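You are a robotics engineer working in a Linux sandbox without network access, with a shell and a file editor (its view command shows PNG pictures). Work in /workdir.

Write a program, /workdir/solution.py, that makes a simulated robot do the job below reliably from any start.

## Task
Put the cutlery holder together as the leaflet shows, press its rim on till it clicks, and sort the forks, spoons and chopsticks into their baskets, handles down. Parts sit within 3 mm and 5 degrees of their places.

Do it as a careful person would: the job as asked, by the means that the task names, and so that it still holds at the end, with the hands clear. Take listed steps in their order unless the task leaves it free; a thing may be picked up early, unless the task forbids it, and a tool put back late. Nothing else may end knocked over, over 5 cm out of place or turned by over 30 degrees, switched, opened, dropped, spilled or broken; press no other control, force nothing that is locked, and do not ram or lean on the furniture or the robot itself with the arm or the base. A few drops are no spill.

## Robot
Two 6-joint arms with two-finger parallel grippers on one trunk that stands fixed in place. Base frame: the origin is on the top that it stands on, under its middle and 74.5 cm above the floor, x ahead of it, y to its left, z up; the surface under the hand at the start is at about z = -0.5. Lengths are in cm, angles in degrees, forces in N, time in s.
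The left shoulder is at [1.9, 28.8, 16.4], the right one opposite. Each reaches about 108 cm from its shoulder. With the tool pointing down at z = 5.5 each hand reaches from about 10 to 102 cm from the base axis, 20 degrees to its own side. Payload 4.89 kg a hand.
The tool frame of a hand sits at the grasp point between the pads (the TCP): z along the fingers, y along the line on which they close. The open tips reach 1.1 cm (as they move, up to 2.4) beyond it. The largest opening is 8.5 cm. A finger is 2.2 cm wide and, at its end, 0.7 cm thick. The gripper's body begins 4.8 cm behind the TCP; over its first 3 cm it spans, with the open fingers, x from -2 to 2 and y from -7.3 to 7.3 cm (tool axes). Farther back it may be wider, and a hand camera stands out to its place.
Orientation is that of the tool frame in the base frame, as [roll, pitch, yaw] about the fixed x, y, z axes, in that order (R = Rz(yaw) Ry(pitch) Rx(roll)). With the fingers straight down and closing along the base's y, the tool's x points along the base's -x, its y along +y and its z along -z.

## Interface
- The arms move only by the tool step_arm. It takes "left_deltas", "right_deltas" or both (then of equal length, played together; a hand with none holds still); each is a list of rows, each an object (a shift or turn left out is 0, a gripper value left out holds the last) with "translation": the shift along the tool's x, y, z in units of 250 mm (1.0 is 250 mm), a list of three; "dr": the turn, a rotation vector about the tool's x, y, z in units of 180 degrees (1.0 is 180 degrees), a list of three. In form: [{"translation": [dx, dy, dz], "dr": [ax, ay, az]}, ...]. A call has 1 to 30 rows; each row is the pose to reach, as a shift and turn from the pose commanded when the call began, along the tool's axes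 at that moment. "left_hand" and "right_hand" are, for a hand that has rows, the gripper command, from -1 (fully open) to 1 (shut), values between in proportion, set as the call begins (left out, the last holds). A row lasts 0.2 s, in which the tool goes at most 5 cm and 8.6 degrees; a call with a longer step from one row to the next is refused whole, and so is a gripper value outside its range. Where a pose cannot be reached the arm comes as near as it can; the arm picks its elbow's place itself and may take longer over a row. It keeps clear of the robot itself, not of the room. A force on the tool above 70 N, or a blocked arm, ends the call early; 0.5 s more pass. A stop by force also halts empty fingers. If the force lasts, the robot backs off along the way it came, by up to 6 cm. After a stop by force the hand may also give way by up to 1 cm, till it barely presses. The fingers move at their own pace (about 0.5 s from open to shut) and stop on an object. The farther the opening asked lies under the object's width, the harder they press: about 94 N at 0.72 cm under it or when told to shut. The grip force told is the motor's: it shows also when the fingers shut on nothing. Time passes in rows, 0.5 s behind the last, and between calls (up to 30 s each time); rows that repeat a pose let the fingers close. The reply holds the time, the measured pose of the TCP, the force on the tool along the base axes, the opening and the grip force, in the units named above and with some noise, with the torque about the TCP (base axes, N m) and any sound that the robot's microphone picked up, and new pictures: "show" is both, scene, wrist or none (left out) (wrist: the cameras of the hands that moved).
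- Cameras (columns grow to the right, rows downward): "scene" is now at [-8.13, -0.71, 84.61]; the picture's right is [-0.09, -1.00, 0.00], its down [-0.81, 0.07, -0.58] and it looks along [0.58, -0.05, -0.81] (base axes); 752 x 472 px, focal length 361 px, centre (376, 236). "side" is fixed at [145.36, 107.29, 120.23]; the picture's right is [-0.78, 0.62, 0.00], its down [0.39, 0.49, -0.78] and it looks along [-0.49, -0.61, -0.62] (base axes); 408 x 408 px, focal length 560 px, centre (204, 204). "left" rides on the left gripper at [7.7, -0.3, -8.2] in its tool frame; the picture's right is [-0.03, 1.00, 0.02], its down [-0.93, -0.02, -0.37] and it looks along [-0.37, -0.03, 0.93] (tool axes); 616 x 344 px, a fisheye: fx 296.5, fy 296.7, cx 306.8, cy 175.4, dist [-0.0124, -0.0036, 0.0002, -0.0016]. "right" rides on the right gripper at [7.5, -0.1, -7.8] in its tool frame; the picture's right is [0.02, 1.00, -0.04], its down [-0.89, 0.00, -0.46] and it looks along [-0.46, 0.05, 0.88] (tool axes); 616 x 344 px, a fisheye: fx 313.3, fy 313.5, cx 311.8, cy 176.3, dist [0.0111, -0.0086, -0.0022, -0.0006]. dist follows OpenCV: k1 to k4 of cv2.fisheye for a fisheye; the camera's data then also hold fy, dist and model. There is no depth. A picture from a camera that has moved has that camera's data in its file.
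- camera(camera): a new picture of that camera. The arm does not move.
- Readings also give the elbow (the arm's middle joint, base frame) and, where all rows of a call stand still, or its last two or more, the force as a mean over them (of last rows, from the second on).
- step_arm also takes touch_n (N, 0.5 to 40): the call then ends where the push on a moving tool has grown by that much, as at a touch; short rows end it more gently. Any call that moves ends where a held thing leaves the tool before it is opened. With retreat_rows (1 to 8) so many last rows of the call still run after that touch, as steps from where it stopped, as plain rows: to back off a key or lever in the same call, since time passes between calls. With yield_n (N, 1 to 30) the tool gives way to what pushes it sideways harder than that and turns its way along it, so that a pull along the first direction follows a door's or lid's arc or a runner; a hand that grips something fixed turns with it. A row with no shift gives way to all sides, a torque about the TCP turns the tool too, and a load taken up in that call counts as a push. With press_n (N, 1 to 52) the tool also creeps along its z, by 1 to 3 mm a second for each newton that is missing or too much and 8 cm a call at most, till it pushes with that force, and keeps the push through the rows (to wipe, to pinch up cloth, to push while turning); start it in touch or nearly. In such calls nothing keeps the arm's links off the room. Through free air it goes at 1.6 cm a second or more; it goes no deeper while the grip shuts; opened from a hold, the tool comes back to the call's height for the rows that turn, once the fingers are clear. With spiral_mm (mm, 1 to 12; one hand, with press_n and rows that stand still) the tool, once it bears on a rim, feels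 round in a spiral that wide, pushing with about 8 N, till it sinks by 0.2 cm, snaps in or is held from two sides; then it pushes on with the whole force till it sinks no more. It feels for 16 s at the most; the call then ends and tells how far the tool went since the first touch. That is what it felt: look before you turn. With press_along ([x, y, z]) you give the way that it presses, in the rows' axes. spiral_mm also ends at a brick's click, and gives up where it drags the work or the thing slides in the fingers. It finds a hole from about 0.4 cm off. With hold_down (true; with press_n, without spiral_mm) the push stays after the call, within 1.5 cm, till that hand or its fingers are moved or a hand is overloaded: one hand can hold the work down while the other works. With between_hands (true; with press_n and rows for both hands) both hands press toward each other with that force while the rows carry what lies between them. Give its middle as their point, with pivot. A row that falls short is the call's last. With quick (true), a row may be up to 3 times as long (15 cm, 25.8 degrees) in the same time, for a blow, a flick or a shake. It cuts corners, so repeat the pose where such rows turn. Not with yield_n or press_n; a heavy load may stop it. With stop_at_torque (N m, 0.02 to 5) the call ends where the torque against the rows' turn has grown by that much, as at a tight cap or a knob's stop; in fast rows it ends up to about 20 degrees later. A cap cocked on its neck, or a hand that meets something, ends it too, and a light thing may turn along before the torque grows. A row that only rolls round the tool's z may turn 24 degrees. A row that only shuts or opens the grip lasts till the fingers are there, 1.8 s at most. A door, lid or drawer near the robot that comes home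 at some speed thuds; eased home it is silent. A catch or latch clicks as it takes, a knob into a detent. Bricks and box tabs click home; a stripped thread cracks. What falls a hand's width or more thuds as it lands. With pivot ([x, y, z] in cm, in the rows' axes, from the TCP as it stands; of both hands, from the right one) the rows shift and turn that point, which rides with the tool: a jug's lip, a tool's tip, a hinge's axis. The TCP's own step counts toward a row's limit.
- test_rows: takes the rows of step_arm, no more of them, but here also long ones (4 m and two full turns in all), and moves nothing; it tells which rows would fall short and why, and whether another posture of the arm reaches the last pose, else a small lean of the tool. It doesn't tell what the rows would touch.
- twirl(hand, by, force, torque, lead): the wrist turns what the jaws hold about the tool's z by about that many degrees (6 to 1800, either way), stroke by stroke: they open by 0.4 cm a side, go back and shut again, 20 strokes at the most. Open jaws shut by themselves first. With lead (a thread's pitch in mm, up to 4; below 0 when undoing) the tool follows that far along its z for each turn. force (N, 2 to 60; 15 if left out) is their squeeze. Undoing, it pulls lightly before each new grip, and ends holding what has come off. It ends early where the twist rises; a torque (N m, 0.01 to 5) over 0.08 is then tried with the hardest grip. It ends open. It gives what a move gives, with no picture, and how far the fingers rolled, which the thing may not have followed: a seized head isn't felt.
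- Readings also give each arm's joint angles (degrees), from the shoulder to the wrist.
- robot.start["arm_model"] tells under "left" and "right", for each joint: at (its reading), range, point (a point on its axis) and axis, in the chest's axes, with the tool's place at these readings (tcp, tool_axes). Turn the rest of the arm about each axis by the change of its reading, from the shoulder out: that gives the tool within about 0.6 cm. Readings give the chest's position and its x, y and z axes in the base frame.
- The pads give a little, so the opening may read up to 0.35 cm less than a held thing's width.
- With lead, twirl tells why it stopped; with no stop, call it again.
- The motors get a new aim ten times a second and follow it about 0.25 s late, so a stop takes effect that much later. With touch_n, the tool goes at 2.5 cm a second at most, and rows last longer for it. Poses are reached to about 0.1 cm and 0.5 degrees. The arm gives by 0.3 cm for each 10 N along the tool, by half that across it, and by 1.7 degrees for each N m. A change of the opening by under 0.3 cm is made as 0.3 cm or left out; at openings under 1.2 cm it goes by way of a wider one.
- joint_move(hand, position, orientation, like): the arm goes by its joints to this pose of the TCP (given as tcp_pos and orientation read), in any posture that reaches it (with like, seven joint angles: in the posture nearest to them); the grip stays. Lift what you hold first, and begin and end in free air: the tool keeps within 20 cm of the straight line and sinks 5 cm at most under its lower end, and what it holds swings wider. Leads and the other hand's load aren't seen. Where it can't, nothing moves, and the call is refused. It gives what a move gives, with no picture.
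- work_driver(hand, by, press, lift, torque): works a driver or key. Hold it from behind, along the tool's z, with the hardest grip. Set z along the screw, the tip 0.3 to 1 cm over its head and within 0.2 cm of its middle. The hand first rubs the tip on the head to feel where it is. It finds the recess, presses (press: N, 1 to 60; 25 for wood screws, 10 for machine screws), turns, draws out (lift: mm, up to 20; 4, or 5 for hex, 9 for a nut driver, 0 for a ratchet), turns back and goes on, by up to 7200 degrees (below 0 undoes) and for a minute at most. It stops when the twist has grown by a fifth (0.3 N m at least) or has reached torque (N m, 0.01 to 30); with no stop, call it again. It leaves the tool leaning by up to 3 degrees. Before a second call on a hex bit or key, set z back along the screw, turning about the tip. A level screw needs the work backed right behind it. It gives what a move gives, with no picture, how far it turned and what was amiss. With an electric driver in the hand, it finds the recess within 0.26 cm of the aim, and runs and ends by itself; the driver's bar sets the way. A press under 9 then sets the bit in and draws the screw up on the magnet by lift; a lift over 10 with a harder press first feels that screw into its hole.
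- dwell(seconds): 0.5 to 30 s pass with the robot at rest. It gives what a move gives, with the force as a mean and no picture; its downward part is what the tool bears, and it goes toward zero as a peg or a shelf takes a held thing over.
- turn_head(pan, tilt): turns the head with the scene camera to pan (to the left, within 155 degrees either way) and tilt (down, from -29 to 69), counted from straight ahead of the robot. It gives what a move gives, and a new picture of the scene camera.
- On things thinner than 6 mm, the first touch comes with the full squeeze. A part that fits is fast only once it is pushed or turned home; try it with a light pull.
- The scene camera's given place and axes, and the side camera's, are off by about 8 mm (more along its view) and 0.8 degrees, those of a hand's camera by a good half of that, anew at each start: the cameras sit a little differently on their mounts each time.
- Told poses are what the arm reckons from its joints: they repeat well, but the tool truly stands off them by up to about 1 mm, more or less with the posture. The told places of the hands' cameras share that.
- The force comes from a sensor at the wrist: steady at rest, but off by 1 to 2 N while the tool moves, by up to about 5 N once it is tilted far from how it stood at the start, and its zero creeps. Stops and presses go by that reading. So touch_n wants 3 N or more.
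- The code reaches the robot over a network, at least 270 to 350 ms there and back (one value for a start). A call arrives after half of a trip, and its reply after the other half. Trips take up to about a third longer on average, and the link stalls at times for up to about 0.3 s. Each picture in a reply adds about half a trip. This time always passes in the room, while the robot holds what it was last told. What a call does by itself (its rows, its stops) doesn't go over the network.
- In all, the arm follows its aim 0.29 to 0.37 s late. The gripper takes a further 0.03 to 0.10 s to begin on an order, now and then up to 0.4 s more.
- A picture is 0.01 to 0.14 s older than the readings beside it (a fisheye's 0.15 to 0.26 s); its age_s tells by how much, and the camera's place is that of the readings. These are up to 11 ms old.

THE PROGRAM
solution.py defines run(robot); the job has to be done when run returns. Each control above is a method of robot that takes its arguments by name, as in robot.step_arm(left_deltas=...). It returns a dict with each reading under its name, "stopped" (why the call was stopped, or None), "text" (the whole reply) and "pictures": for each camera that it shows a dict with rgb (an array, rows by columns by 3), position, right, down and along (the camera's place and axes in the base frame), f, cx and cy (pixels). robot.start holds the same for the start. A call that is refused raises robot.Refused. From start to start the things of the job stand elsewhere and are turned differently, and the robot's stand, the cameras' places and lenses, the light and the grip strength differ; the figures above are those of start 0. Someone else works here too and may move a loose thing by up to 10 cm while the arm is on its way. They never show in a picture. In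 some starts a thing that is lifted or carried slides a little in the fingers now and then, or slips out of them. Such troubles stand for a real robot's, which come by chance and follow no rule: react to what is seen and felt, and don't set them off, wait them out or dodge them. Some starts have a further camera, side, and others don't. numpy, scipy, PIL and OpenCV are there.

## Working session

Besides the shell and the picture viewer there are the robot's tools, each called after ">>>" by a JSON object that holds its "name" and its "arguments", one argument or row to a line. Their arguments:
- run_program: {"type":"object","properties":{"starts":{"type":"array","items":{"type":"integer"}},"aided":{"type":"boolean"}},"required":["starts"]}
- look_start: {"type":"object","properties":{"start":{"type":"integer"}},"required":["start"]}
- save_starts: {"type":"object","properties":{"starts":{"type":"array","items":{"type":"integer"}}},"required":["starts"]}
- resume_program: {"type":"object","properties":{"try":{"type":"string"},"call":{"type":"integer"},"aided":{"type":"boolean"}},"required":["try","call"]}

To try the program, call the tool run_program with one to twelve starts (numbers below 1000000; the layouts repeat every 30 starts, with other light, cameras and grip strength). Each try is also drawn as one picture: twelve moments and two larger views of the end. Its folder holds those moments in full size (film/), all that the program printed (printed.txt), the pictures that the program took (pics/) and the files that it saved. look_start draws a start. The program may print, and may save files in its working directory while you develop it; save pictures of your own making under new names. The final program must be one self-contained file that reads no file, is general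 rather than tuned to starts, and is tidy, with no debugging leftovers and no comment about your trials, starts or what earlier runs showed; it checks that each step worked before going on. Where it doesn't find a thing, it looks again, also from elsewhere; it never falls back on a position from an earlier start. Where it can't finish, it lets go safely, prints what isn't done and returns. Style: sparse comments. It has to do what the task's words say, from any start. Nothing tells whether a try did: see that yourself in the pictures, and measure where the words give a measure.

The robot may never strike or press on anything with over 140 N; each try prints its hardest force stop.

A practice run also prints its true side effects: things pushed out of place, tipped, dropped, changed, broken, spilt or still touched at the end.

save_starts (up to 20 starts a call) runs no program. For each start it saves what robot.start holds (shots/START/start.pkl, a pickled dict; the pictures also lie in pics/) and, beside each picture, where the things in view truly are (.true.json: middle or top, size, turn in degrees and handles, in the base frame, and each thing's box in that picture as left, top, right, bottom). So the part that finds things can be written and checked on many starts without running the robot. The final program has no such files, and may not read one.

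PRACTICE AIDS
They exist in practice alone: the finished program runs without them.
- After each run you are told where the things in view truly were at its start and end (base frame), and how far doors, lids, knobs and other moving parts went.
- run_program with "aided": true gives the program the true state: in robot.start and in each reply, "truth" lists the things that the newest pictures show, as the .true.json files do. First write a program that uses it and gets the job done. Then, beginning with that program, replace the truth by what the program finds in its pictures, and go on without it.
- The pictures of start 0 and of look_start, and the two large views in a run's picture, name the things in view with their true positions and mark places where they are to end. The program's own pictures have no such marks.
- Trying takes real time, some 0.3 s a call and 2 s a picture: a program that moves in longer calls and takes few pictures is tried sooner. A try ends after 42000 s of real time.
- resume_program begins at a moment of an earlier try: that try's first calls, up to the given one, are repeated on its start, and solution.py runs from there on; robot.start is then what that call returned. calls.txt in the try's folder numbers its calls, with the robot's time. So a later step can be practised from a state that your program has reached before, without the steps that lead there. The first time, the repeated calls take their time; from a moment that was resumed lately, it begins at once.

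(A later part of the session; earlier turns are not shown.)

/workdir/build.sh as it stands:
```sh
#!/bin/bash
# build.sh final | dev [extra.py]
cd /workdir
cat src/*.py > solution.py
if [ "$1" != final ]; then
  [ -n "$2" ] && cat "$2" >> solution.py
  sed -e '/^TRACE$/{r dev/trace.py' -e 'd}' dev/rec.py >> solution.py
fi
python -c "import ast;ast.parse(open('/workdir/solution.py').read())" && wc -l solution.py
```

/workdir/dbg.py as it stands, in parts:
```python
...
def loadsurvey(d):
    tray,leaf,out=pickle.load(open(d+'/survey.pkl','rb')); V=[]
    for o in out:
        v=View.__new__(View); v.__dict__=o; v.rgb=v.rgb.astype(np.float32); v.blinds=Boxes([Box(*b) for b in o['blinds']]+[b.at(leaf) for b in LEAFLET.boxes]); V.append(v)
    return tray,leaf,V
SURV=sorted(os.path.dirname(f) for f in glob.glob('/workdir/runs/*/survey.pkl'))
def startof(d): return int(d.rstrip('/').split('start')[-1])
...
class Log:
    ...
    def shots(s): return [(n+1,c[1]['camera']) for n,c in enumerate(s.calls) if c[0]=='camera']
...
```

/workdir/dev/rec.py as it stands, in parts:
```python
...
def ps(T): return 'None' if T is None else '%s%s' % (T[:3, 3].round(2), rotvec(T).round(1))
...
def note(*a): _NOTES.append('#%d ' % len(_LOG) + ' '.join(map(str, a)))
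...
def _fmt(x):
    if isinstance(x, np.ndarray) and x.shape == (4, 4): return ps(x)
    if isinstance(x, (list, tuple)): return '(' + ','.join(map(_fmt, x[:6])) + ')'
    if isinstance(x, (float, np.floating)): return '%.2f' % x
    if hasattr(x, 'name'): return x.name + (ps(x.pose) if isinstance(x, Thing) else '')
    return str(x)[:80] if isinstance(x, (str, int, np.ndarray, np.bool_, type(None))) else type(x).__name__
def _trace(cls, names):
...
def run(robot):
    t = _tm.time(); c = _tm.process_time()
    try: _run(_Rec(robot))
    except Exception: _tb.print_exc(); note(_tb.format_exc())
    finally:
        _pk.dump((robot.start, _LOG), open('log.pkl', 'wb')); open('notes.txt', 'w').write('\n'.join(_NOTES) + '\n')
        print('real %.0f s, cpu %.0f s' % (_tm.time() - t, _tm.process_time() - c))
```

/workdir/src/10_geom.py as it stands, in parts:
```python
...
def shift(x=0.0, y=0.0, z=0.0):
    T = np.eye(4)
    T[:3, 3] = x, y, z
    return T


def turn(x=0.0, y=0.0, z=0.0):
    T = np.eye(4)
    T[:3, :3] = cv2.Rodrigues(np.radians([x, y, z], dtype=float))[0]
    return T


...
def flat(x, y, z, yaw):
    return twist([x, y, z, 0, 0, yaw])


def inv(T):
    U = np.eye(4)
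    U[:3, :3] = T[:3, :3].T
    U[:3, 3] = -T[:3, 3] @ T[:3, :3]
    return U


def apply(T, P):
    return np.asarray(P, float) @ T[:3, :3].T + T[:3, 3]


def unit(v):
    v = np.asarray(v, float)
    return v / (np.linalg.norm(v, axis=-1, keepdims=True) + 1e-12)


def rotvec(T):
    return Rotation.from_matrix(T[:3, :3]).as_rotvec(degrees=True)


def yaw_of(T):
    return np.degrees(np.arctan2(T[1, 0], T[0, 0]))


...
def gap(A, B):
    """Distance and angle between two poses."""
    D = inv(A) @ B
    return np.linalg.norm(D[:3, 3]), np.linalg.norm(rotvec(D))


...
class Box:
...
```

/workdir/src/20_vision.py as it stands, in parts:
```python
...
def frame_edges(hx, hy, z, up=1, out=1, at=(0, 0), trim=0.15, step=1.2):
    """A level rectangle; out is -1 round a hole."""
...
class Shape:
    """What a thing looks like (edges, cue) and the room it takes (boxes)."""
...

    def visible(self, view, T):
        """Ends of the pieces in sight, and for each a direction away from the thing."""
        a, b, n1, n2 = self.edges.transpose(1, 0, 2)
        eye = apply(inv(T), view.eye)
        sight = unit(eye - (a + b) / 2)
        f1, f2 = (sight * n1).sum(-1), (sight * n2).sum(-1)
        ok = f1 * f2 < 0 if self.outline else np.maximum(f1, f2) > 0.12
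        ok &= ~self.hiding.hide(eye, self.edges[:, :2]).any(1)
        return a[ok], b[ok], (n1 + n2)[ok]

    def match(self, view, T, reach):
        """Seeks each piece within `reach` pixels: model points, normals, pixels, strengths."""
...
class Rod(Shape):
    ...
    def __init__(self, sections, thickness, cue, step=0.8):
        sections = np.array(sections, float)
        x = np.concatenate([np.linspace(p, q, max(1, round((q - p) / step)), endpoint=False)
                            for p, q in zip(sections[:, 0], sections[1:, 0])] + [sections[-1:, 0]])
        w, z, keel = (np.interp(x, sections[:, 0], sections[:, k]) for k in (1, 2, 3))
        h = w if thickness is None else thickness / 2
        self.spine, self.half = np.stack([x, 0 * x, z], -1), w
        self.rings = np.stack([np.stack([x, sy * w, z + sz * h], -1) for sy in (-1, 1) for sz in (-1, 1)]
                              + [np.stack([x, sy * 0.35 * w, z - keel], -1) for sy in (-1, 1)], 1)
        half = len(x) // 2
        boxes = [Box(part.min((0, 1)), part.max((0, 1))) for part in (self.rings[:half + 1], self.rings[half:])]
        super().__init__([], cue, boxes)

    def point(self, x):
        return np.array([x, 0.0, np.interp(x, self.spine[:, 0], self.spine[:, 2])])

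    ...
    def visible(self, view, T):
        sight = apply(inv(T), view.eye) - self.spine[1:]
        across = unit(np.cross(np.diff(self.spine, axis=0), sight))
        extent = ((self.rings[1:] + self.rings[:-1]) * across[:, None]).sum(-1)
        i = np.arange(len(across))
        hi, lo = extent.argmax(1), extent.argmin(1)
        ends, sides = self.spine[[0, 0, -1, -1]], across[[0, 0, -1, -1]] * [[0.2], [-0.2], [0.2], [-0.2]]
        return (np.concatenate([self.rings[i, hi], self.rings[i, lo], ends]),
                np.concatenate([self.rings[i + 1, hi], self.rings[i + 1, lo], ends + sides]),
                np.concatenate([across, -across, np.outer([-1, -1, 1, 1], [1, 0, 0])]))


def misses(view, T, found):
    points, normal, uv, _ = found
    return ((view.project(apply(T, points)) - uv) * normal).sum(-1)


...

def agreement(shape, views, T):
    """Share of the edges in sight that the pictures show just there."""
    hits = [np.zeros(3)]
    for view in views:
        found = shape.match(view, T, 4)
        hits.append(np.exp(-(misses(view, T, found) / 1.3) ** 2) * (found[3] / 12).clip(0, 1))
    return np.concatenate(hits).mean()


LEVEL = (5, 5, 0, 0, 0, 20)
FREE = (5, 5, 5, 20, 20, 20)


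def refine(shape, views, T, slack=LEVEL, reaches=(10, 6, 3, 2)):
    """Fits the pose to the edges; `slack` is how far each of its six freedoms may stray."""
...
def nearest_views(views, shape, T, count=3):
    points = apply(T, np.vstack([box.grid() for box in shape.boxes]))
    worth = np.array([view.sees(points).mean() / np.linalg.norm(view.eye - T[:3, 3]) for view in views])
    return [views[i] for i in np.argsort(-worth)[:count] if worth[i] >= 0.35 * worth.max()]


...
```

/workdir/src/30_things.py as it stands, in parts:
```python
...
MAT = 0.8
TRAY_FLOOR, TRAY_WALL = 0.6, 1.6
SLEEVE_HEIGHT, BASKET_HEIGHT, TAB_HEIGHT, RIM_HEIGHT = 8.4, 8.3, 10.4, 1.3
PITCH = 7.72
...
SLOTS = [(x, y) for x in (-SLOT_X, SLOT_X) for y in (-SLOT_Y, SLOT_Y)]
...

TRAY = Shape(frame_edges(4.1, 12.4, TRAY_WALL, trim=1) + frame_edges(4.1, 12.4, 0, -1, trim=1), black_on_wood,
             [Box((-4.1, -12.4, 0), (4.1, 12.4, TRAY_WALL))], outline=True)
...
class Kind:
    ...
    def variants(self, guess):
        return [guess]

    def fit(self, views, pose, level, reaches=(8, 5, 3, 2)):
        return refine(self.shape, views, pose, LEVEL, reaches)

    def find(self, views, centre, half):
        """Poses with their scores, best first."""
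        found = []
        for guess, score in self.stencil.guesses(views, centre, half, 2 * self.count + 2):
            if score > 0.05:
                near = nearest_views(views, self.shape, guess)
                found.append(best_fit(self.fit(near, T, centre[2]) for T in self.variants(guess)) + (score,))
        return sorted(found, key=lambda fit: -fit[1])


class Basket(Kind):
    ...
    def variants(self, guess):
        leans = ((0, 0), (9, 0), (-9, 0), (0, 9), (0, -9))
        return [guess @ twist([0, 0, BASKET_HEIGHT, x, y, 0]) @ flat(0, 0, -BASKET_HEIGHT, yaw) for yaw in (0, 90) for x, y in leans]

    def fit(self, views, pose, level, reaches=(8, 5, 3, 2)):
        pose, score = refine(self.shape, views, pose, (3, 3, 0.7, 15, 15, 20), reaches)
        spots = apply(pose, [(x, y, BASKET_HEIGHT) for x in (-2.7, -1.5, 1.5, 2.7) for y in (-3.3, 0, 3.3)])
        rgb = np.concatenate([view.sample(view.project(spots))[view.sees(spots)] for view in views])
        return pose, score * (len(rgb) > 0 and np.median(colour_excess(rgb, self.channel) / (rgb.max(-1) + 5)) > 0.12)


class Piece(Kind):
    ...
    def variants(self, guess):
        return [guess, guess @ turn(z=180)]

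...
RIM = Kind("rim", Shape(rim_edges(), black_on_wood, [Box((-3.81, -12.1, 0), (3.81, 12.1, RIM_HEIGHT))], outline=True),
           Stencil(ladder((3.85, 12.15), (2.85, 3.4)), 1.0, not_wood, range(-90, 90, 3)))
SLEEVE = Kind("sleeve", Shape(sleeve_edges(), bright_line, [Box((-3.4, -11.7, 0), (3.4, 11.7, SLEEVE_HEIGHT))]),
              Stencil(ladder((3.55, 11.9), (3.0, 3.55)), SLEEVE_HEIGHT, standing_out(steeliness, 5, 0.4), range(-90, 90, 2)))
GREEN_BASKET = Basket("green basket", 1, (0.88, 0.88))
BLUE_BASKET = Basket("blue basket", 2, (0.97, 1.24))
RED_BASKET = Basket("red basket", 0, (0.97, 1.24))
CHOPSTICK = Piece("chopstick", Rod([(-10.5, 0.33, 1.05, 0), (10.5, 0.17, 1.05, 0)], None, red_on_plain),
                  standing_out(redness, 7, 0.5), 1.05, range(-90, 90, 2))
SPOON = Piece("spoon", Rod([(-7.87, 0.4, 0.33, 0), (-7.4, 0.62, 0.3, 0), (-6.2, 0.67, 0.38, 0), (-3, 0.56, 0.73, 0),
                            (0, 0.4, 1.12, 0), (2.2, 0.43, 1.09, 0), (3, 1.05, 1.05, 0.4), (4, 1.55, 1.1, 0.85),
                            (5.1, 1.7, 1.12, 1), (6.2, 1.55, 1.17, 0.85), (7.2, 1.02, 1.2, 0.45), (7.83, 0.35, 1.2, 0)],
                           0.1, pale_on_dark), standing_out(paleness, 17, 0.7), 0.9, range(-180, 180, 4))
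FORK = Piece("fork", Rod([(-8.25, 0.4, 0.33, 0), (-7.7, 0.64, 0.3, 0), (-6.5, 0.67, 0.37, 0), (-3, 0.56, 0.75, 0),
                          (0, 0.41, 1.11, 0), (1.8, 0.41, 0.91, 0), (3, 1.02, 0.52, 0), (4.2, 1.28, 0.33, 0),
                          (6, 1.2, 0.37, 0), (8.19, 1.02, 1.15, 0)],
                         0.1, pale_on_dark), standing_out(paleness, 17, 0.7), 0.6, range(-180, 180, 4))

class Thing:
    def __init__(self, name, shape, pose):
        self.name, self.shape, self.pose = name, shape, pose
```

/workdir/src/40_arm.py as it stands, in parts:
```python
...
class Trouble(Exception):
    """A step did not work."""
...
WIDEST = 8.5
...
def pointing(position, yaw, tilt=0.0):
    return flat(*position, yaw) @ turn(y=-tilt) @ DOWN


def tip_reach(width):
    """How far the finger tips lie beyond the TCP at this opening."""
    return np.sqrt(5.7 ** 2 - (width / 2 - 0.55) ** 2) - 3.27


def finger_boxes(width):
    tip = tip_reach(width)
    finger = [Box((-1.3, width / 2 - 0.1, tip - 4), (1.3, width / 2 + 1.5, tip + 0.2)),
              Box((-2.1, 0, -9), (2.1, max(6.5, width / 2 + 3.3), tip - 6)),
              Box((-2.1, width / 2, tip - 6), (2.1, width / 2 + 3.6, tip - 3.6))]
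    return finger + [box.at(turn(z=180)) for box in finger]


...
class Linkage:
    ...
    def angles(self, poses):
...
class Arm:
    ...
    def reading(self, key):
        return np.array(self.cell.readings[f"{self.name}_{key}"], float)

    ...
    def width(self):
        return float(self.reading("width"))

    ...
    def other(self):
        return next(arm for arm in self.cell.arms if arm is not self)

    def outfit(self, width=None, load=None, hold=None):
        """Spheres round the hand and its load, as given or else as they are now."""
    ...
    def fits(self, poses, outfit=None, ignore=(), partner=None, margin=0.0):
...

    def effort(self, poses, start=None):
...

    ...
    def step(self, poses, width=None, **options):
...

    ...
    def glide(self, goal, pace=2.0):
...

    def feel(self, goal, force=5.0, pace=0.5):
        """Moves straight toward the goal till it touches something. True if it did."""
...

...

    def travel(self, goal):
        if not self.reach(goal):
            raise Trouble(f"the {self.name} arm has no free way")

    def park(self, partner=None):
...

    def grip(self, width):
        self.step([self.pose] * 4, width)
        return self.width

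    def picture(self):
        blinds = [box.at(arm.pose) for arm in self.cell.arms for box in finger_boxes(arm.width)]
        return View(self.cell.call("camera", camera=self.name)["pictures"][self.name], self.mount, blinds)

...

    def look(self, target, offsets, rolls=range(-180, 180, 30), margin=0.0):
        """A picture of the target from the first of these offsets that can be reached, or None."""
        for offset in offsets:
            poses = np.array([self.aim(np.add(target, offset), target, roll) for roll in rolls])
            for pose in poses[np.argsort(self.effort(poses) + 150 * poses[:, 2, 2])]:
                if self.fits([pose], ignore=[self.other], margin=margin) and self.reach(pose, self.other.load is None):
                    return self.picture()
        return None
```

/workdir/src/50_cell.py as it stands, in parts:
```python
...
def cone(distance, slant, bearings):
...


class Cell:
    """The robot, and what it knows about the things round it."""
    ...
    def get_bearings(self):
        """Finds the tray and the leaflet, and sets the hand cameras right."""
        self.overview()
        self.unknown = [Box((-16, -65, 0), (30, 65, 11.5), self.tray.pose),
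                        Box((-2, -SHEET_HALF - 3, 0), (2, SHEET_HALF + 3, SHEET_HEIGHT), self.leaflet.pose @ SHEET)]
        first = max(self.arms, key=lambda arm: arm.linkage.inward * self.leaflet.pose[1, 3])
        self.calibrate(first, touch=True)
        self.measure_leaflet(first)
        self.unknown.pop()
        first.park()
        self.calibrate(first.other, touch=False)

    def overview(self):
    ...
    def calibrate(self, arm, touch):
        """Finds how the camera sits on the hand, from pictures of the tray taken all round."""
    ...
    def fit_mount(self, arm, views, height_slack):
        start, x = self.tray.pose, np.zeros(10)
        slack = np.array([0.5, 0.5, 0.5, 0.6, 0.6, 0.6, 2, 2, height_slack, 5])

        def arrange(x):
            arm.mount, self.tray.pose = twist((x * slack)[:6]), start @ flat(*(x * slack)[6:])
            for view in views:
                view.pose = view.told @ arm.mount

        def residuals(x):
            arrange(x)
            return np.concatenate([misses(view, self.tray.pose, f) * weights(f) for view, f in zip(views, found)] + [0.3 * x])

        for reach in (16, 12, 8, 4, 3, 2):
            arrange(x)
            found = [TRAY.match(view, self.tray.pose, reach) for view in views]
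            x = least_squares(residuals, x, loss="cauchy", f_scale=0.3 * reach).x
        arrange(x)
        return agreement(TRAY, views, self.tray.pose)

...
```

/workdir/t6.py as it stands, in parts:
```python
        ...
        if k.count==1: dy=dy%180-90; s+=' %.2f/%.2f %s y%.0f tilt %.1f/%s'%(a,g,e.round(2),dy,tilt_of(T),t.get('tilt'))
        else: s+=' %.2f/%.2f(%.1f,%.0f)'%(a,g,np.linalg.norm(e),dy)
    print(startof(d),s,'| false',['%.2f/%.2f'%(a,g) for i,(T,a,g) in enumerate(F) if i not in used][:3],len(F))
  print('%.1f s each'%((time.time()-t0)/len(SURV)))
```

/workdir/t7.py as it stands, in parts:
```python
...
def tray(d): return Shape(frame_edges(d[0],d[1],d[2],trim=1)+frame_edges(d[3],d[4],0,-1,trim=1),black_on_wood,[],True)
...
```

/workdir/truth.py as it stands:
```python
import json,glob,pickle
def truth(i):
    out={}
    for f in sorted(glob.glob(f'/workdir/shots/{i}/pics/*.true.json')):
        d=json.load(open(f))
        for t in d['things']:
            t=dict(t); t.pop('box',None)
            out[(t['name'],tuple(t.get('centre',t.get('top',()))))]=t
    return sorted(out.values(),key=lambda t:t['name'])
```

```bash
cd /workdir && python - <<'E'
s=open('src/20_vision.py').read()
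a=s.index('def agreement'); b=s.index('LEVEL =')
s=s[:a]+'''def agreement(shape, views, T):
    """How well the pictures show the edges in sight just there, overall and in the shape's worst stretch."""
    hits, places = [np.zeros(0)], [np.zeros(0)]
    for view in views:
        found = shape.match(view, T, 4)
        hits.append(np.exp(-(misses(view, T, found) / 1.3) ** 2) * (found[3] / 12).clip(0, 1))
        places.append(shape.stretch(found[0]))
    hits, places = np.concatenate(hits), np.concatenate(places)
    if len(hits) < 8:
        return 0.0
    return 0.6 * hits.mean() + 0.4 * min(np.r_[hits[places == k], 0.5].mean() for k in np.unique(places))


'''+s[b:]
s=s.replace('''    def visible(self, view, T):
        """Ends''','''    def stretch(self, points):
        return np.digitize(points[:, 1] / abs(self.edges[:, :2, 1]).max(), [-0.4, 0.4])

    def visible(self, view, T):
        """Ends''')
s=s.replace('''    def point(self, x):''','''    def stretch(self, points):
        return np.digitize(points[:, 0], np.linspace(self.spine[0, 0] + 0.1, self.spine[-1, 0] - 0.1, 5))

    def point(self, x):''')
s=s.replace('''        half = len(x) // 2
        boxes = [Box(part.min((0, 1)), part.max((0, 1))) for part in (self.rings[:half + 1], self.rings[half:])]
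''','''        parts = [self.rings[max(i[0] - 1, 0):i[-1] + 1] for i in np.array_split(np.arange(len(x)), 3)]
        boxes = [Box(part.min((0, 1)), part.max((0, 1))) for part in parts]
''')
s=s.replace('''        ends, sides = self.spine[[0, 0, -1, -1]], across[[0, 0, -1, -1]] * [[0.2], [-0.2], [0.2], [-0.2]]
''','''        ends, sides = self.spine[[0, 0, -1, -1]], across[[0, 0, -1, -1]] * [[0.15], [-0.15], [0.15], [-0.15]]
        if self.square:
            ends[:, 1:] -= unit(sight[0, 1:]) * (self.half[[0, 0, -1, -1]] * np.sign(sight[[0, 0, -1, -1], 0] * ends[:, 0]))[:, None]
''').replace("        h = w if thickness is None else thickness / 2\n","        self.square = thickness is None\n        h = w if self.square else thickness / 2\n")
open('src/20_vision.py','w').write(s)

s=open('src/30_things.py').read()
s=s.replace("TRAY_FLOOR, TRAY_WALL = 0.6, 1.6","TRAY_FLOOR, TRAY_WALL = 0.6, 1.5").replace("frame_edges(4.1, 12.4, 0, -1, trim=1)","frame_edges(4.06, 12.4, 0, -1, trim=1)")
s=s.replace("return [guess, guess @ turn(z=180)]","return [guess @ flat(x, 0, 0, yaw) for x in (-2, -1, 0, 1, 2) for yaw in (0, 180)]")
s=s.replace("2 * self.count + 2):","3 * self.count + 2):")
open('src/30_things.py','w').write(s)
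s=open('src/50_cell.py').read()
s=s.replace("[0.5, 0.5, 0.5, 0.6,","[0.5, 0.5, 1.0, 0.6,")
open('src/50_cell.py','w').write(s)
E
cat > t8.py <<'E'
from dbg import *
import re
# recalibrate the stored surveys with the present tray model
for d in SURV:
    L=Log(d); txt=open(d+'/notes.txt').read(); z=float(re.search(r'touch_tray.*-> (\S+)',txt)[1])-.6
    fm=[(int(a),h) for a,h in re.findall(r'#(\d+) +fit_mount \((\w+)',txt)]; tray,leaf,out=pickle.load(open(d+'/survey.pkl','rb')); tray[2,3]=z
    L.Refused=Exception; c=Cell(L); c.tray=Thing('tray',TRAY,tray); M={}
    for n,h in (fm[0],fm[2]):
        a=c.arms[h=='right']; c.fit_mount(a,[L.view(i) for i,k in L.shots() if k==h and i<=n],0); M[h]=a.mount
    for o,(i,h) in zip(out,L.shots()[-6:]): o['pose']=o['told']@M[h]
    pickle.dump((c.tray.pose,leaf,out),open(d+'/survey.pkl','wb'))
E
python t8.py; sed -i "s#%.2f/%.2f(#%.2f(#; s#%(a,g,np.linalg#%(a,np.linalg#; s#'%.2f/%.2f'%(a,g)#'%.2f'%a#" t6.py; timeout 500 python -u t6.py sleeve 'red chop' 'cream spoon' 'cream fork' | tr -d "'"
```

```text
== sleeve
0  0.83/0.13 [ 0.02  0.03 -0.02] y0 tilt 0.0/0 | false [0.41, 0.36] 5
32  0.77/0.25 [-0.02  0.06 -0.09] y0 tilt 0.0/0 | false [0.36, 0.35, 0.23] 5
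33  0.72/0.33 [-0.06 -0.01 -0.06] y1 tilt 0.0/0 | false [0.49, 0.37, 0.31] 5
37  0.79/0.41 [-0.06 -0.02 -0.03] y0 tilt 0.0/0 | false [0.38, 0.34, 0.29] 5
39  0.74/0.11 [0.17 0.06 0.07] y-0 tilt 0.0/0 | false [0.36, 0.36, 0.23] 5
43  0.80/0.14 [0.05 0.01 0.04] y0 tilt 0.0/0 | false [0.36, 0.31] 5
49  0.82/0.16 [ 0.02 -0.01  0.04] y1 tilt 0.0/0 | false [0.41, 0.37, 0.35] 5
56  0.85/0.16 [ 0.02 -0.02 -0.01] y-0 tilt 0.0/0 | false [0.36, 0.36] 5
59  0.82/0.33 [ 0.   -0.02 -0.02] y-0 tilt 0.0/0 | false [0.53, 0.43, 0.43] 5
0.8 s each
== red chop
0  0.91(0.1,0) 0.89(0.0,0) 0.88(0.1,0) 0.89(0.1,-0) | false [0.62, 0.57, 0.57] 14
32  0.88(0.0,1) 0.90(0.0,-0) 0.77(0.2,0) 0.73(0.1,1) | false [0.46] 14
33  0.87(0.1,0) 0.92(0.1,0) 0.83(0.1,1) 0.76(0.1,0) | false [0.57, 0.52, 0.51] 14
37  0.86(0.1,-1) 0.83(0.1,-0) 0.91(0.1,0) 0.89(0.1,-0) | false [0.55, 0.52, 0.46] 14
39  0.90(0.1,-0) 0.89(0.2,0) 0.81(0.1,1) 0.79(0.1,0) | false [0.48, 0.40, 0.32] 14
43  0.87(0.2,0) 0.82(0.2,-0) 0.87(0.1,-0) 0.89(0.2,-0) | false [0.55, 0.52] 14
49  0.90(0.1,0) 0.93(0.1,0) 0.90(0.1,-0) 0.85(0.1,0) | false [0.48, 0.42, 0.38] 14
56  0.79(0.1,-0) 0.83(0.1,-0) 0.90(0.1,-0) 0.90(0.1,0) | false [0.53, 0.52, 0.51] 14
59  0.87(0.1,0) 0.84(0.2,-0) 0.84(0.1,-0) 0.85(0.1,0) | false [0.57, 0.55, 0.54] 14
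2.3 s each
== cream spoon
0  0.88(0.1,-0) 0.85(0.2,0) 0.90(0.1,-0) 0.88(0.1,0) | false [0.58, 0.58, 0.56] 14
32  0.82(0.4,-0) 0.91(0.1,-0) 0.89(0.2,-0) 0.89(0.2,0) | false [0.55, 0.55, 0.53] 14
33  0.93(0.1,0) 0.88(0.1,0) 0.73(0.0,1) 0.85(0.1,-1) | false [0.59, 0.58, 0.57] 14
37  0.77(0.4,-0) 0.91(0.1,-0) 0.89(0.1,0) 0.93(0.0,-0) | false [0.62, 0.60, 0.59] 14
39  0.85(0.2,0) 0.84(0.1,0) 0.90(0.1,0) 0.89(0.2,0) | false [0.65, 0.58, 0.55] 14
43  0.84(0.1,-0) 0.91(0.1,0) 0.90(0.1,-0) 0.88(0.1,-0) | false [0.58, 0.58, 0.56] 14
49  0.89(0.1,0) 0.89(0.1,0) 0.80(0.1,0) 0.82(0.1,-0) | false [0.62, 0.58, 0.54] 14
56  0.89(0.1,-0) 0.92(0.1,1) 0.91(0.0,-0) 0.91(0.2,0) | false [0.58, 0.56, 0.54] 14
59  0.87(0.1,1) 0.80(0.1,0) 0.90(0.1,0) 0.89(0.2,-0) | false [0.56, 0.55, 0.55] 14
2.1 s each
== cream fork
0  0.66(0.1,0) 0.86(0.1,-0) 0.76(0.1,0) 0.80(0.2,-1) | false [0.51, 0.49, 0.47] 14
32  0.75(0.4,-0) 0.66(0.3,0) 0.72(0.2,0) 0.67(0.3,-0) | false [0.51, 0.46, 0.44] 14
33  0.71(0.2,-0) 0.62(0.1,0) 0.65(0.0,0) 0.59(0.2,1) | false [0.49, 0.49, 0.45] 14
37  0.77(0.4,0) 0.70(0.3,0) 0.76(0.1,-0) 0.81(0.0,-1) | false [0.57, 0.49, 0.48] 14
39  0.83(0.1,0) 0.77(0.2,-1) 0.69(0.2,0) 0.60(0.2,-0) | false [0.56, 0.49, 0.48] 14
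43  0.86(0.1,-0) 0.82(0.1,0) 0.77(0.1,1) 0.77(0.1,1) | false [0.50, 0.48, 0.45] 14
49  0.66(0.0,0) 0.77(0.1,-0) 0.69(0.1,-0) 0.69(0.1,-0) | false [0.52, 0.47, 0.47] 14
56  0.82(0.1,-0) 0.69(0.1,1) 0.78(0.1,0) 0.70(0.1,-0) | false [0.49, 0.46, 0.46] 14
59  0.80(0.2,-0) 0.76(0.1,0) 0.77(0.2,-0) 0.81(0.1,-0) | false [0.57, 0.51, 0.51] 14
2.0 s each
```

```bash
cd /workdir && python - <<'E'
s=open('src/20_vision.py').read()
a=s.index('        ends, sides = self.spine'); b=s.index('        return (np.concatenate([self.rings[i, hi]')
s=s[:a]+'''        last = [0, 0, -1, -1]
        ends, half = self.spine[last], self.half[last, None]
        sides = across[last] * half * [[0.9], [-0.9], [0.9], [-0.9]]
        if self.square:
            ends[:, 1:] -= unit(sight[0, 1:]) * half * np.sign(sight[last, :1] * ends[:, :1])
'''+s[b:]
open('src/20_vision.py','w').write(s)
s=open('src/30_things.py').read()
s=s.replace("3 * self.count + 2):","2 * self.count + 6):").replace("if score > 0.05:","if score > 0.03:")
open('src/30_things.py','w').write(s)
E
timeout 500 python -u t6.py 'cream fork' | tr -d "'"
cat > tt.py <<'E'
from dbg import *
for key,k in (('cream fork',FORK),('cream spoon',SPOON),('red chop',CHOPSTICK)):
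  A=[]
  for d in SURV:
    tray,leaf,V=loadsurvey(d)
    for t in truth(startof(d)%30):
        if key in t['name']:
            T=flat(*t['centre'][:2],tray[2,3],t['yaw']); N=nearest_views(V,k.shape,T); T,a=k.fit(N,T,0)
            for v in N:
                f=k.shape.match(v,T,4); A.append(np.c_[f[0][:,0],misses(v,T,f),f[3]])
  A=np.vstack(A); b=k.shape.stretch(A)
  print(key,[(np.percentile(A[b==i,1],[15,50,85]).round(1).tolist(),np.percentile(A[b==i,2],[10,50]).round().tolist()) for i in range(6)])
E
python tt.py
```

```text
== cream fork
0  0.78(0.1,0) 0.93(0.1,-0) 0.81(0.1,0) 0.84(0.2,-1) | false [0.53, 0.49, 0.46] 14
32  0.85(0.4,-0) 0.90(0.3,0) 0.81(0.2,0) 0.72(0.3,-0) | false [0.49, 0.46, 0.46] 14
33  0.88(0.1,-0) 0.89(0.1,0) 0.78(0.0,0) 0.72(0.2,1) | false [0.48, 0.46, 0.45] 14
37  0.85(0.4,0) 0.80(0.3,0) 0.87(0.1,-0) 0.78(0.0,-1) | false [0.50, 0.47, 0.46] 14
39  0.83(0.1,0) 0.84(0.2,-1) 0.84(0.2,0) 0.82(0.2,-0) | false [0.49, 0.49, 0.48] 14
43  0.80(0.1,-0) 0.92(0.1,0) 0.88(0.1,1) 0.77(0.1,1) | false [0.50, 0.49, 0.46] 14
49  0.90(0.0,0) 0.87(0.1,-0) 0.70(0.1,-0) 0.81(0.1,-0) | false [0.48, 0.45, 0.45] 14
56  0.88(0.1,-0) 0.84(0.1,1) 0.87(0.1,0) 0.69(0.1,-0) | false [0.47, 0.46, 0.46] 14
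59  0.64(0.2,-0) 0.84(0.1,0) 0.83(0.2,-0) 0.75(0.1,-0) | false [0.62, 0.50, 0.47] 14
2.1 s each
cream fork [([-0.6, -0.1, 0.3], [31.0, 38.0]), ([-0.2, 0.0, 0.3], [34.0, 44.0]), ([-0.1, 0.2, 0.5], [40.0, 53.0]), ([-0.2, 0.1, 0.4], [39.0, 49.0]), ([-0.3, 0.0, 0.3], [36.0, 48.0]), ([-0.3, 0.5, 1.3], [9.0, 14.0])]
cream spoon [([-0.6, -0.3, 0.1], [31.0, 38.0]), ([-0.2, 0.0, 0.3], [34.0, 44.0]), ([-0.2, 0.1, 0.3], [38.0, 51.0]), ([-0.4, 0.1, 0.4], [38.0, 51.0]), ([-0.5, -0.2, 0.1], [30.0, 41.0]), ([-0.6, -0.1, 0.3], [29.0, 39.0])]
red chop [([-0.1, 0.2, 0.6], [14.0, 19.0]), ([-0.4, -0.0, 0.4], [18.0, 27.0]), ([-0.4, -0.1, 0.2], [18.0, 27.0]), ([-0.5, -0.1, 0.1], [18.0, 27.0]), ([-0.6, -0.3, -0.0], [18.0, 26.0]), ([-0.0, 0.3, 0.9], [12.0, 17.0])]
```

```bash
cd /workdir && python - <<'E'
s=open('src/30_things.py').read()
s=s.replace("for T in self.variants(guess)) + (score,))","for T in self.variants(guess)))")
s=s.replace("def fit(self, views, pose, level, reaches","def fit(self, views, pose, reaches").replace("self.fit(near, T, centre[2])","self.fit(near, T)")
s=s.replace('''class Thing:
    def __init__(self, name, shape, pose):
        self.name, self.shape, self.pose = name, shape, pose
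''','''KINDS = (SLEEVE, GREEN_BASKET, BLUE_BASKET, RED_BASKET, RIM, CHOPSTICK, SPOON, FORK)


class Thing:
    def __init__(self, name, shape, pose, kind=None):
        self.name, self.shape, self.pose, self.kind = name, shape, pose, kind

    @property
    def place(self):
        return self.pose[:3, 3]
''')
open('src/30_things.py','w').write(s)

s=open('src/40_arm.py').read()
s=s.replace("rolls=range(-180, 180, 30), margin=0.0):","rolls=range(-180, 180, 30), near=None):").replace("self.effort(poses) + 150","self.effort(poses, near) + 150").replace("ignore=[self.other], margin=margin) and self.reach","ignore=[self.other]) and self.reach")
s=s.replace('''for box in finger_boxes(arm.width)]
''','''for box in finger_boxes(arm.width)]
''')
s=s.replace('''    def grip(self, width):
        self.step([self.pose] * 4, width)
''','''    def grip(self, width):
        if abs(self.width - width) > 0.15:
            self.step([self.pose] * 3, width)
''')
s=s.replace('''    def travel(self, goal):''','''    def rise(self, height, pace=2.5):
        self.glide(shift(z=height) @ self.pose, pace)

    def press(self, force, rows=5, **options):
        """Pushes straight down."""
        return self.step([self.pose] * rows, press_n=force, press_along=(-self.pose[2, :3]).tolist(), **options)

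    def travel(self, goal):''')
open('src/40_arm.py','w').write(s)

s=open('src/50_cell.py').read()
s=s.replace('''        first.park()
        self.calibrate(first.other, touch=False)
''','''        views = self.survey(first)
        self.calibrate(first.other, touch=False)
        self.take_stock(views + self.survey(first.other), KINDS)
        self.unknown.pop()

    def survey(self, arm, spots=((4, 6, 42), (9, 31, 34), (-7, 36, 40))):
        side, views = -arm.linkage.inward, []
        arm.grip(WIDEST)
        for x, y, height in spots:
            offsets = cone(height, 10, [180]) + cone(height, 25, [-90 * side, 180]) + cone(height + 5, 40, [-90 * side, -135 * side])
            views.append(arm.look(apply(self.tray.pose, (x, side * y, 0)), offsets))
        return [view for view in views if view]

    def loose(self, *kinds):
        return [thing for thing in self.things if thing.kind in kinds]

    def take_stock(self, views, kinds, centre=None, half=(32, 62)):
        """Replaces what is known of these kinds of things, within an area, by what the views show."""
        centre = np.r_[self.tray.place[:2] if centre is None else centre[:2], self.level]
        gone = [thing for thing in self.loose(*kinds) if (abs(thing.place - centre)[:2] < half).all()]
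        self.things = [thing for thing in self.things if thing not in gone]
        found = [(score, Thing(kind.name, kind.shape, pose, kind)) for kind in kinds for pose, score in kind.find(views, centre, half)]
        for score, thing in sorted(found, key=lambda fit: -fit[0]):
            rivals = self.loose(SPOON, FORK) if thing.kind in (SPOON, FORK) else self.loose(thing.kind)
            taken = any((abs(apply(inv(rival.pose), thing.place)[:2]) < (12, 0.6)).all() for rival in rivals)
            if score > 0.56 and not taken and len(self.loose(thing.kind)) < thing.kind.count:
                self.things.append(thing)
''')
open('src/50_cell.py','w').write(s)
E
cat > src/60_job.py <<'E'


# ---------------------------------------------------------------- the job

class Job:
    def __init__(self, cell):
        self.cell = cell
        self.holder = None

    def arms_for(self, thing):
        return sorted(self.cell.arms, key=lambda arm: np.linalg.norm(arm.linkage.base - thing.place))

    def inspect(self, arm, thing, grasp, distance=25):
        arm.grip(WIDEST)
        across = yaw_of(grasp @ turn(z=90))
        middle = apply(thing.pose, (0, 0, thing.shape.boxes[0].high[2]))
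        offsets = sorted(cone(distance, 22, (across, across + 180)), key=lambda offset: np.linalg.norm(middle + offset - arm.linkage.base))
        view = arm.look(middle, offsets + cone(distance + 5, 5, [180]) + cone(distance + 10, 25, (180, 90, -90)), near=grasp)
        if view is None:
            raise Trouble(f"the {thing.name} cannot be looked at")
        self.confirm(thing, [view])
        return view

    def confirm(self, thing, views):
        pose, score = thing.kind.fit(views, thing.pose, (12, 8, 5, 3, 2))
        if score < 0.55:
            raise Trouble(f"the {thing.name} is not where it was")
        thing.pose = pose
        return score

    def pick_part(self, thing, height, opening, width, target):
        cell = self.cell
        options = [(arm, pointing((0, 0, height), yaw)) for arm in self.arms_for(thing) for yaw in (90, -90)]
        options = [(arm, G) for arm, G in options if arm.fits([thing.pose @ G, thing.pose @ G @ shift(z=-6)], arm.outfit(opening), [thing, arm.other, "mat"])]
        if not options:
            raise Trouble(f"the {thing.name} is out of reach")
        arm, G = min((o for o in options if o[0] is options[0][0]), key=lambda o: abs(o[0].linkage.angles((thing.pose @ o[1])[None])[0, 5]))
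        views = [self.inspect(arm, thing, thing.pose @ G)]
        arm.travel(thing.pose @ G @ shift(z=-5))
        views.append(arm.picture())
        self.confirm(thing, views[1:])
        self.confirm(thing, views)
        arm.grip(opening)
        arm.glide(thing.pose @ G @ shift(z=-3.2))
        if arm.feel(thing.pose @ G):
            raise Trouble(f"the fingers met something at the {thing.name}")
        hold = inv(arm.pose) @ thing.pose
        if not width[0] < arm.grip(0) < width[1]:
            raise Trouble(f"the fingers missed the {thing.name}")
        arm.load, arm.hold = thing, hold
        return arm

    def check_load(self, arm):
        view = arm.picture()
        pose, score = refine(arm.load.shape, [view], arm.pose @ arm.hold, (0.3, 1, 1, 5, 1, 1), (16, 10, 6, 3, 2))
        if score < 0.5:
            raise Trouble(f"the {arm.load.name} is not in the hand as it was")
        arm.hold = inv(arm.pose) @ pose
        return arm.hold, score

    def bring(self, arm, target, height):
        goals = [shift(z=height) @ target @ turn(z=yaw) for yaw in (0, 180)]
        goal = goals[arm.effort([T @ inv(arm.hold) for T in goals]).argmin()]
        arm.travel(shift(z=2.5) @ goal @ inv(arm.hold))
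        self.check_load(arm)
        arm.glide(goal @ inv(arm.hold), 1)
        arm.step([goal @ inv(arm.hold)] * 2)
        return shift(z=-height) @ goal

    def seat(self, arm, target):
        arm.feel(shift(z=-0.5) @ target @ inv(arm.hold), 6)
        note('seat', ps(inv(target) @ arm.pose @ arm.hold), arm.reading('contact_force'))
        if (arm.pose @ arm.hold)[2, 3] - target[2, 3] > 0.5:
            arm.press(12, spiral_mm=4)
            note('seat', ps(inv(target) @ arm.pose @ arm.hold), arm.reading('contact_force'))

    def let_go(self, arm, opening):
        thing = arm.load
        thing.pose, arm.load = arm.pose @ arm.hold, None
        arm.grip(opening)
        arm.rise(6)
        arm.grip(WIDEST)
        note('placed', _fmt(refine(thing.shape, [arm.picture()], thing.pose, FREE)), ps(thing.pose))
        thing.kind = None

    def fit_sleeve(self):
        cell = self.cell
        sleeve, target = cell.loose(SLEEVE)[0], cell.tray.pose @ shift(z=TRAY_FLOOR)
        arm = self.pick_part(sleeve, SLEEVE_HEIGHT - 0.8, WIDEST, (6.2, 7.1), target)
        arm.rise(4)
        self.seat(arm, self.bring(arm, target, 1.5))
        self.let_go(arm, WIDEST)
        self.inspect(arm, sleeve, arm.pose)
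        note('sleeve', ps(inv(target) @ sleeve.pose))
        self.holder = min((sleeve.pose @ turn(z=yaw) for yaw in (0, 180)), key=lambda T: gap(T, target)[1])
        self.holder = flat(*self.holder[:3, 3], yaw_of(self.holder))
        self.parts = [cell.tray, sleeve]

    def fit_basket(self, kind, y):
        basket, target = self.cell.loose(kind)[0], self.holder @ shift(y=y)
        arm = self.pick_part(basket, BASKET_HEIGHT + 0.35 + tip_reach(0.4), 3.0, (0.1, 0.7), target)
        arm.rise(12)
        self.seat(arm, self.bring(arm, target, SLEEVE_HEIGHT + 0.5))
        self.let_go(arm, 3)
        self.parts.append(basket)

    def fit_rim(self):
        rim, target = self.cell.loose(RIM)[0], self.holder @ shift(z=SLEEVE_HEIGHT - 0.8)
        arm = self.pick_part(rim, 1.65, WIDEST, (7.1, 7.9), target)
        arm.rise(14)
        target = self.bring(arm, target, 3.3)
        arm.feel(shift(z=-0.5) @ target @ inv(arm.hold), 6)
        for force in (0, 15, 30, 50):
            if force and 'click' in arm.press(force, 10)['text']:
                break
            note('rim', force, ps(inv(target) @ arm.pose @ arm.hold), arm.reading('contact_force'))
        note('rim', force, ps(inv(target) @ arm.pose @ arm.hold), arm.reading('contact_force'))
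        self.let_go(arm, WIDEST)
        self.parts.append(rim)

    @staticmethod
    def pinch(piece, along, slant):
        corner = shift(along + 1.1 * (1 - slant / 45), 0, 0.15)
        return corner @ pointing((0, 0, 0), 0, -slant) @ shift(1.1, 0, -tip_reach(0.8))

    def way_in(self, kind, slot, side):
        """The piece's poses: beside the holder, over the slot, at its mouth, and inside."""
        rod = kind.shape
        end, neck = rod.spine[0], rod.point(0)
        upright = turn(z=180 * (side > 0)) @ turn(y=np.degrees(np.arctan2(*(neck - end)[::-2])) - 90) @ shift(*-end)
        mouth = self.holder @ shift(*slot, BASKET_HEIGHT)
        lean, swing, depth = (0, 0, 7.3) if kind is CHOPSTICK else (1, 10 * side, 5.3)
        return np.array([mouth @ shift(x, 0, z) @ turn(x=-tilt * lean) @ turn(z=swing) @ upright
                         for x, z, tilt in ((8.5 * side - slot[0], 3.2, 7), (0, 3.2, 7), (0, -0.5, 7), (0, -depth, 2))])

    def plan_piece(self, piece, slot, sides):
        for arm in self.arms_for(piece):
            for along, opening in ((0.9, 2.6), (0.9, 1.8), (-0.5, 2.0)):
                for side in sides:
                    for slant in (30, 40, 20, 10, 50, 0):
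                        G = self.pinch(piece, along, slant)
                        if (arm.fits([shift(z=z) @ piece.pose @ G for z in (0, 6)], arm.outfit(opening), [piece, arm.other, "mat"])
                                and arm.fits(self.way_in(piece.kind, slot, side) @ G, arm.outfit(1.5), [arm.other, *self.parts], margin=0.5)):
                            return arm, G, opening, side
        return None

    def sort_piece(self, kind, slot):
        cell = self.cell
        pieces = sorted(cell.loose(kind), key=lambda piece: piece.place[1])
        piece = pieces[0]
        plan = self.plan_piece(piece, slot, (1, -1))
        if plan is None:
            raise Trouble("out of reach")
        arm, G, opening, side = plan
        views = [self.inspect(arm, piece, piece.pose @ G)]
        arm.grip(opening)
        arm.travel(shift(z=6) @ piece.pose @ G)
        views.append(arm.picture())
        self.confirm(piece, views[1:])
        self.confirm(piece, views)
        arm.glide(shift(z=2) @ piece.pose @ G)
        arm.feel(piece.pose @ G)
        hold = inv(arm.pose) @ piece.pose
        if not 0.15 < arm.grip(0) < 1.3:
            raise Trouble(f"the fingers missed the {piece.name}")
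        arm.load, arm.hold = piece, hold
        arm.rise(6)
        beside, over, mouth, inside = self.way_in(kind, slot, side)
        arm.travel(beside @ inv(arm.hold))
        self.check_piece(arm, side)
        arm.glide(over @ inv(arm.hold))
        arm.feel(mouth @ inv(arm.hold)) or arm.feel(inside @ inv(arm.hold))
        note('in', ps(inv(inside) @ arm.pose @ arm.hold), arm.reading('contact_force'), arm.width)
        arm.other.picture()
        arm.grip(1.6)
        arm.load = None
        cell.things.remove(piece)
        out = -6 * unit(arm.pose[:3, 2] * [1, 1, 0])
        arm.glide(shift(*out) @ arm.pose, 1.2)
        arm.glide(shift(*out / 2) @ shift(z=8) @ arm.pose, 3)
        arm.other.picture()
        stack = Thing("cutlery", Shape([], None, [Box((-2, -2.5, 0), (2, 2.5, np.ptp(kind.shape.spine[:, 0]) + 0.5))]), self.holder @ shift(*slot))
        cell.things.append(stack)
        self.parts.append(stack)

    def check_piece(self, arm, side):
        watcher = arm.other
        watcher.grip(WIDEST)
        bearing = -90 * watcher.linkage.inward
        offsets = [offset for distance, slant in ((27, 50), (33, 45), (36, 32)) for offset in cone(distance, slant, bearing + np.array([0, 20, -20, 40, -40]))]
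        view = watcher.look(apply(arm.pose @ arm.hold, (-3, 0, 0)), offsets)
        if view is None:
            raise Trouble("no view")
        pivot = arm.load.shape.point(0.9)
        pose, score = refine(arm.load.shape, [view, arm.picture()], arm.pose @ arm.hold, (1, 0.1, 0.5, 2, 10, 2), (12, 8, 5, 3, 2))
        note('piece', ps(inv(arm.pose @ arm.hold) @ pose), score)
        if score > 0.45:
            arm.hold = inv(arm.pose) @ pose

    def do(self):
        self.cell.get_bearings()
        note([t.name for t in self.cell.things])
        self.fit_sleeve()
        for basket, y in ((GREEN_BASKET, -PITCH), (BLUE_BASKET, 0), (RED_BASKET, PITCH)):
            self.fit_basket(basket, y)
        self.fit_rim()
        for kind, y in ((CHOPSTICK, -PITCH), (SPOON, 0), (FORK, PITCH)):
            for slot in SLOTS:
                self.sort_piece(kind, np.add(slot, (0, y)))
        for arm in self.cell.arms:
            arm.park()


def run(robot):
    Job(Cell(robot)).do()
E
cat > dev/trace.py <<'E'
_trace(Cell,'touch_tray')
_trace(Job,'confirm check_load plan_piece fit_sleeve fit_basket fit_rim sort_piece')
_trace(Arm,'grip')
_fm = Cell.fit_mount
def _fit_mount(s, arm, *a):
    r = _fm(s, arm, *a); note('MOUNT', arm.name, np.r_[arm.mount[:3, 3], rotvec(arm.mount)].round(4).tolist(), '%.2f' % r, ps(s.tray.pose)); return r
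Cell.fit_mount = _fit_mount
E
sed -i "s/_tb.print_exc(); note/print(_tb.format_exc().splitlines()[-1]); note/" dev/rec.py
./build.sh dev
```

```text
1283 solution.py
```

>>> {"name": "run_program", "arguments": {
  "starts": [0,32],
  "aided": true
}}

```text
start 0: the program ran to its end; ended at 150 s after 74 calls; force stops 0; side effects: none; picture: runs/013_start0/film.png
truly, at the start (base frame, cm): steel sleeve middle [66.1, -1.9, 4.5], turned -92.0 degrees; green chopstick basket middle [36.3, 36.1, 5.5], turned 89.0 degrees; red chopstick middle [52.1, -33.2, 1.4], turned -88.0 degrees; red chopstick middle [48.1, -32.8, 1.4], turned -77.0 degrees; red chopstick middle [46.2, 30.0, 1.4], turned 88.0 degrees; red chopstick middle [42.7, 29.2, 1.4], turned -90.0 degrees; blue spoon basket middle [41.0, -26.0, 5.5], turned 106.0 degrees; cream spoon middle [62.8, -34.8, 0.9], turned -11.0 degrees; cream spoon middle [66.6, -22.2, 0.9], turned 20.0 degrees; cream spoon middle [57.9, 19.3, 0.9], turned -175.0 degrees; cream spoon middle [60.0, 29.7, 0.9], turned 4.0 degrees; red fork basket middle [37.8, -45.1, 5.3], turned 112.0 degrees; cream fork middle [65.9, -41.5, 0.9], turned -1.0 degrees; cream fork middle [62.6, -29.8, 0.9], turned 0.0 degrees; cream fork middle [60.5, 23.1, 0.9], turned 175.0 degrees; cream fork middle [56.6, 39.4, 0.9], turned 136.0 degrees
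truly, at the end (base frame, cm): steel sleeve middle [50.1, -1.5, 5.1], turned -86.0 degrees; green chopstick basket middle [36.3, 36.1, 5.5], turned 89.0 degrees; red chopstick middle [52.1, -33.2, 1.4], turned -88.0 degrees; red chopstick middle [48.1, -32.8, 1.4], turned -77.0 degrees; red chopstick middle [46.2, 30.0, 1.4], turned 88.0 degrees; red chopstick middle [42.7, 29.2, 1.4], turned -90.0 degrees; blue spoon basket middle [41.0, -26.0, 5.5], turned 106.0 degrees; cream spoon middle [62.8, -34.8, 0.9], turned -11.0 degrees; cream spoon middle [66.6, -22.2, 0.9], turned 20.0 degrees; cream spoon middle [57.9, 19.3, 0.9], turned -175.0 degrees; cream spoon middle [60.0, 29.7, 0.9], turned 4.0 degrees; red fork basket middle [37.8, -45.1, 5.3], turned 112.0 degrees; cream fork middle [65.9, -41.5, 0.9], turned -1.0 degrees; cream fork middle [62.6, -29.8, 0.9], turned 0.0 degrees; cream fork middle [60.5, 23.1, 0.9], turned 175.0 degrees; cream fork middle [56.6, 39.4, 0.9], turned 136.0 degrees
AttributeError: 'NoneType' object has no attribute 'fit'
real 135 s, cpu 13 s

start 32: the program ran to its end; ended at 56 s after 29 calls; force stops 0; side effects: none; picture: runs/013_start32/film.png
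truly, at the start (base frame, cm): steel sleeve middle [61.4, -1.8, 4.6], turned -77.0 degrees; green chopstick basket middle [39.6, -41.0, 5.6], turned -174.0 degrees; red chopstick middle [48.9, -34.2, 1.5], turned -96.0 degrees; red chopstick middle [45.4, -35.1, 1.5], turned 93.0 degrees; red chopstick middle [42.0, 28.6, 1.5], turned 98.0 degrees; red chopstick middle [38.2, 27.6, 1.5], turned 96.0 degrees; blue spoon basket middle [38.4, -30.1, 5.6], turned 97.0 degrees; cream spoon middle [62.0, -36.0, 1.0], turned -163.0 degrees; cream spoon middle [60.9, -26.9, 1.0], turned 3.0 degrees; cream spoon middle [54.8, 16.2, 1.0], turned 163.0 degrees; cream spoon middle [53.0, 28.8, 1.0], turned 8.0 degrees; red fork basket middle [30.4, 28.7, 5.6], turned 121.0 degrees; cream fork middle [59.2, -42.5, 1.0], turned 16.0 degrees; cream fork middle [60.3, -32.5, 1.0], turned 12.0 degrees; cream fork middle [55.0, 21.6, 1.0], turned 164.0 degrees; cream fork middle [50.3, 44.0, 0.7], turned -93.0 degrees
truly, at the end (base frame, cm): steel sleeve middle [61.4, -1.8, 4.6], turned -77.0 degrees; green chopstick basket middle [39.6, -41.0, 5.6], turned -174.0 degrees; red chopstick middle [48.9, -34.2, 1.5], turned -96.0 degrees; red chopstick middle [45.4, -35.1, 1.5], turned 93.0 degrees; red chopstick middle [42.0, 28.6, 1.5], turned 98.0 degrees; red chopstick middle [38.2, 27.6, 1.5], turned 96.0 degrees; blue spoon basket middle [38.4, -30.1, 5.6], turned 97.0 degrees; cream spoon middle [62.0, -36.0, 1.0], turned -163.0 degrees; cream spoon middle [60.9, -26.9, 1.0], turned 3.0 degrees; cream spoon middle [54.8, 16.2, 1.0], turned 163.0 degrees; cream spoon middle [53.0, 28.8, 1.0], turned 8.0 degrees; red fork basket middle [30.4, 28.7, 5.6], turned 121.0 degrees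; cream fork middle [59.2, -42.5, 1.0], turned 16.0 degrees; cream fork middle [60.3, -32.5, 1.0], turned 12.0 degrees; cream fork middle [55.0, 21.6, 1.0], turned 164.0 degrees; cream fork middle [50.3, 44.0, 0.7], turned -93.0 degrees
<run_path>.Trouble: the leaflet's place is not clear
real 48 s, cpu 1 s
```

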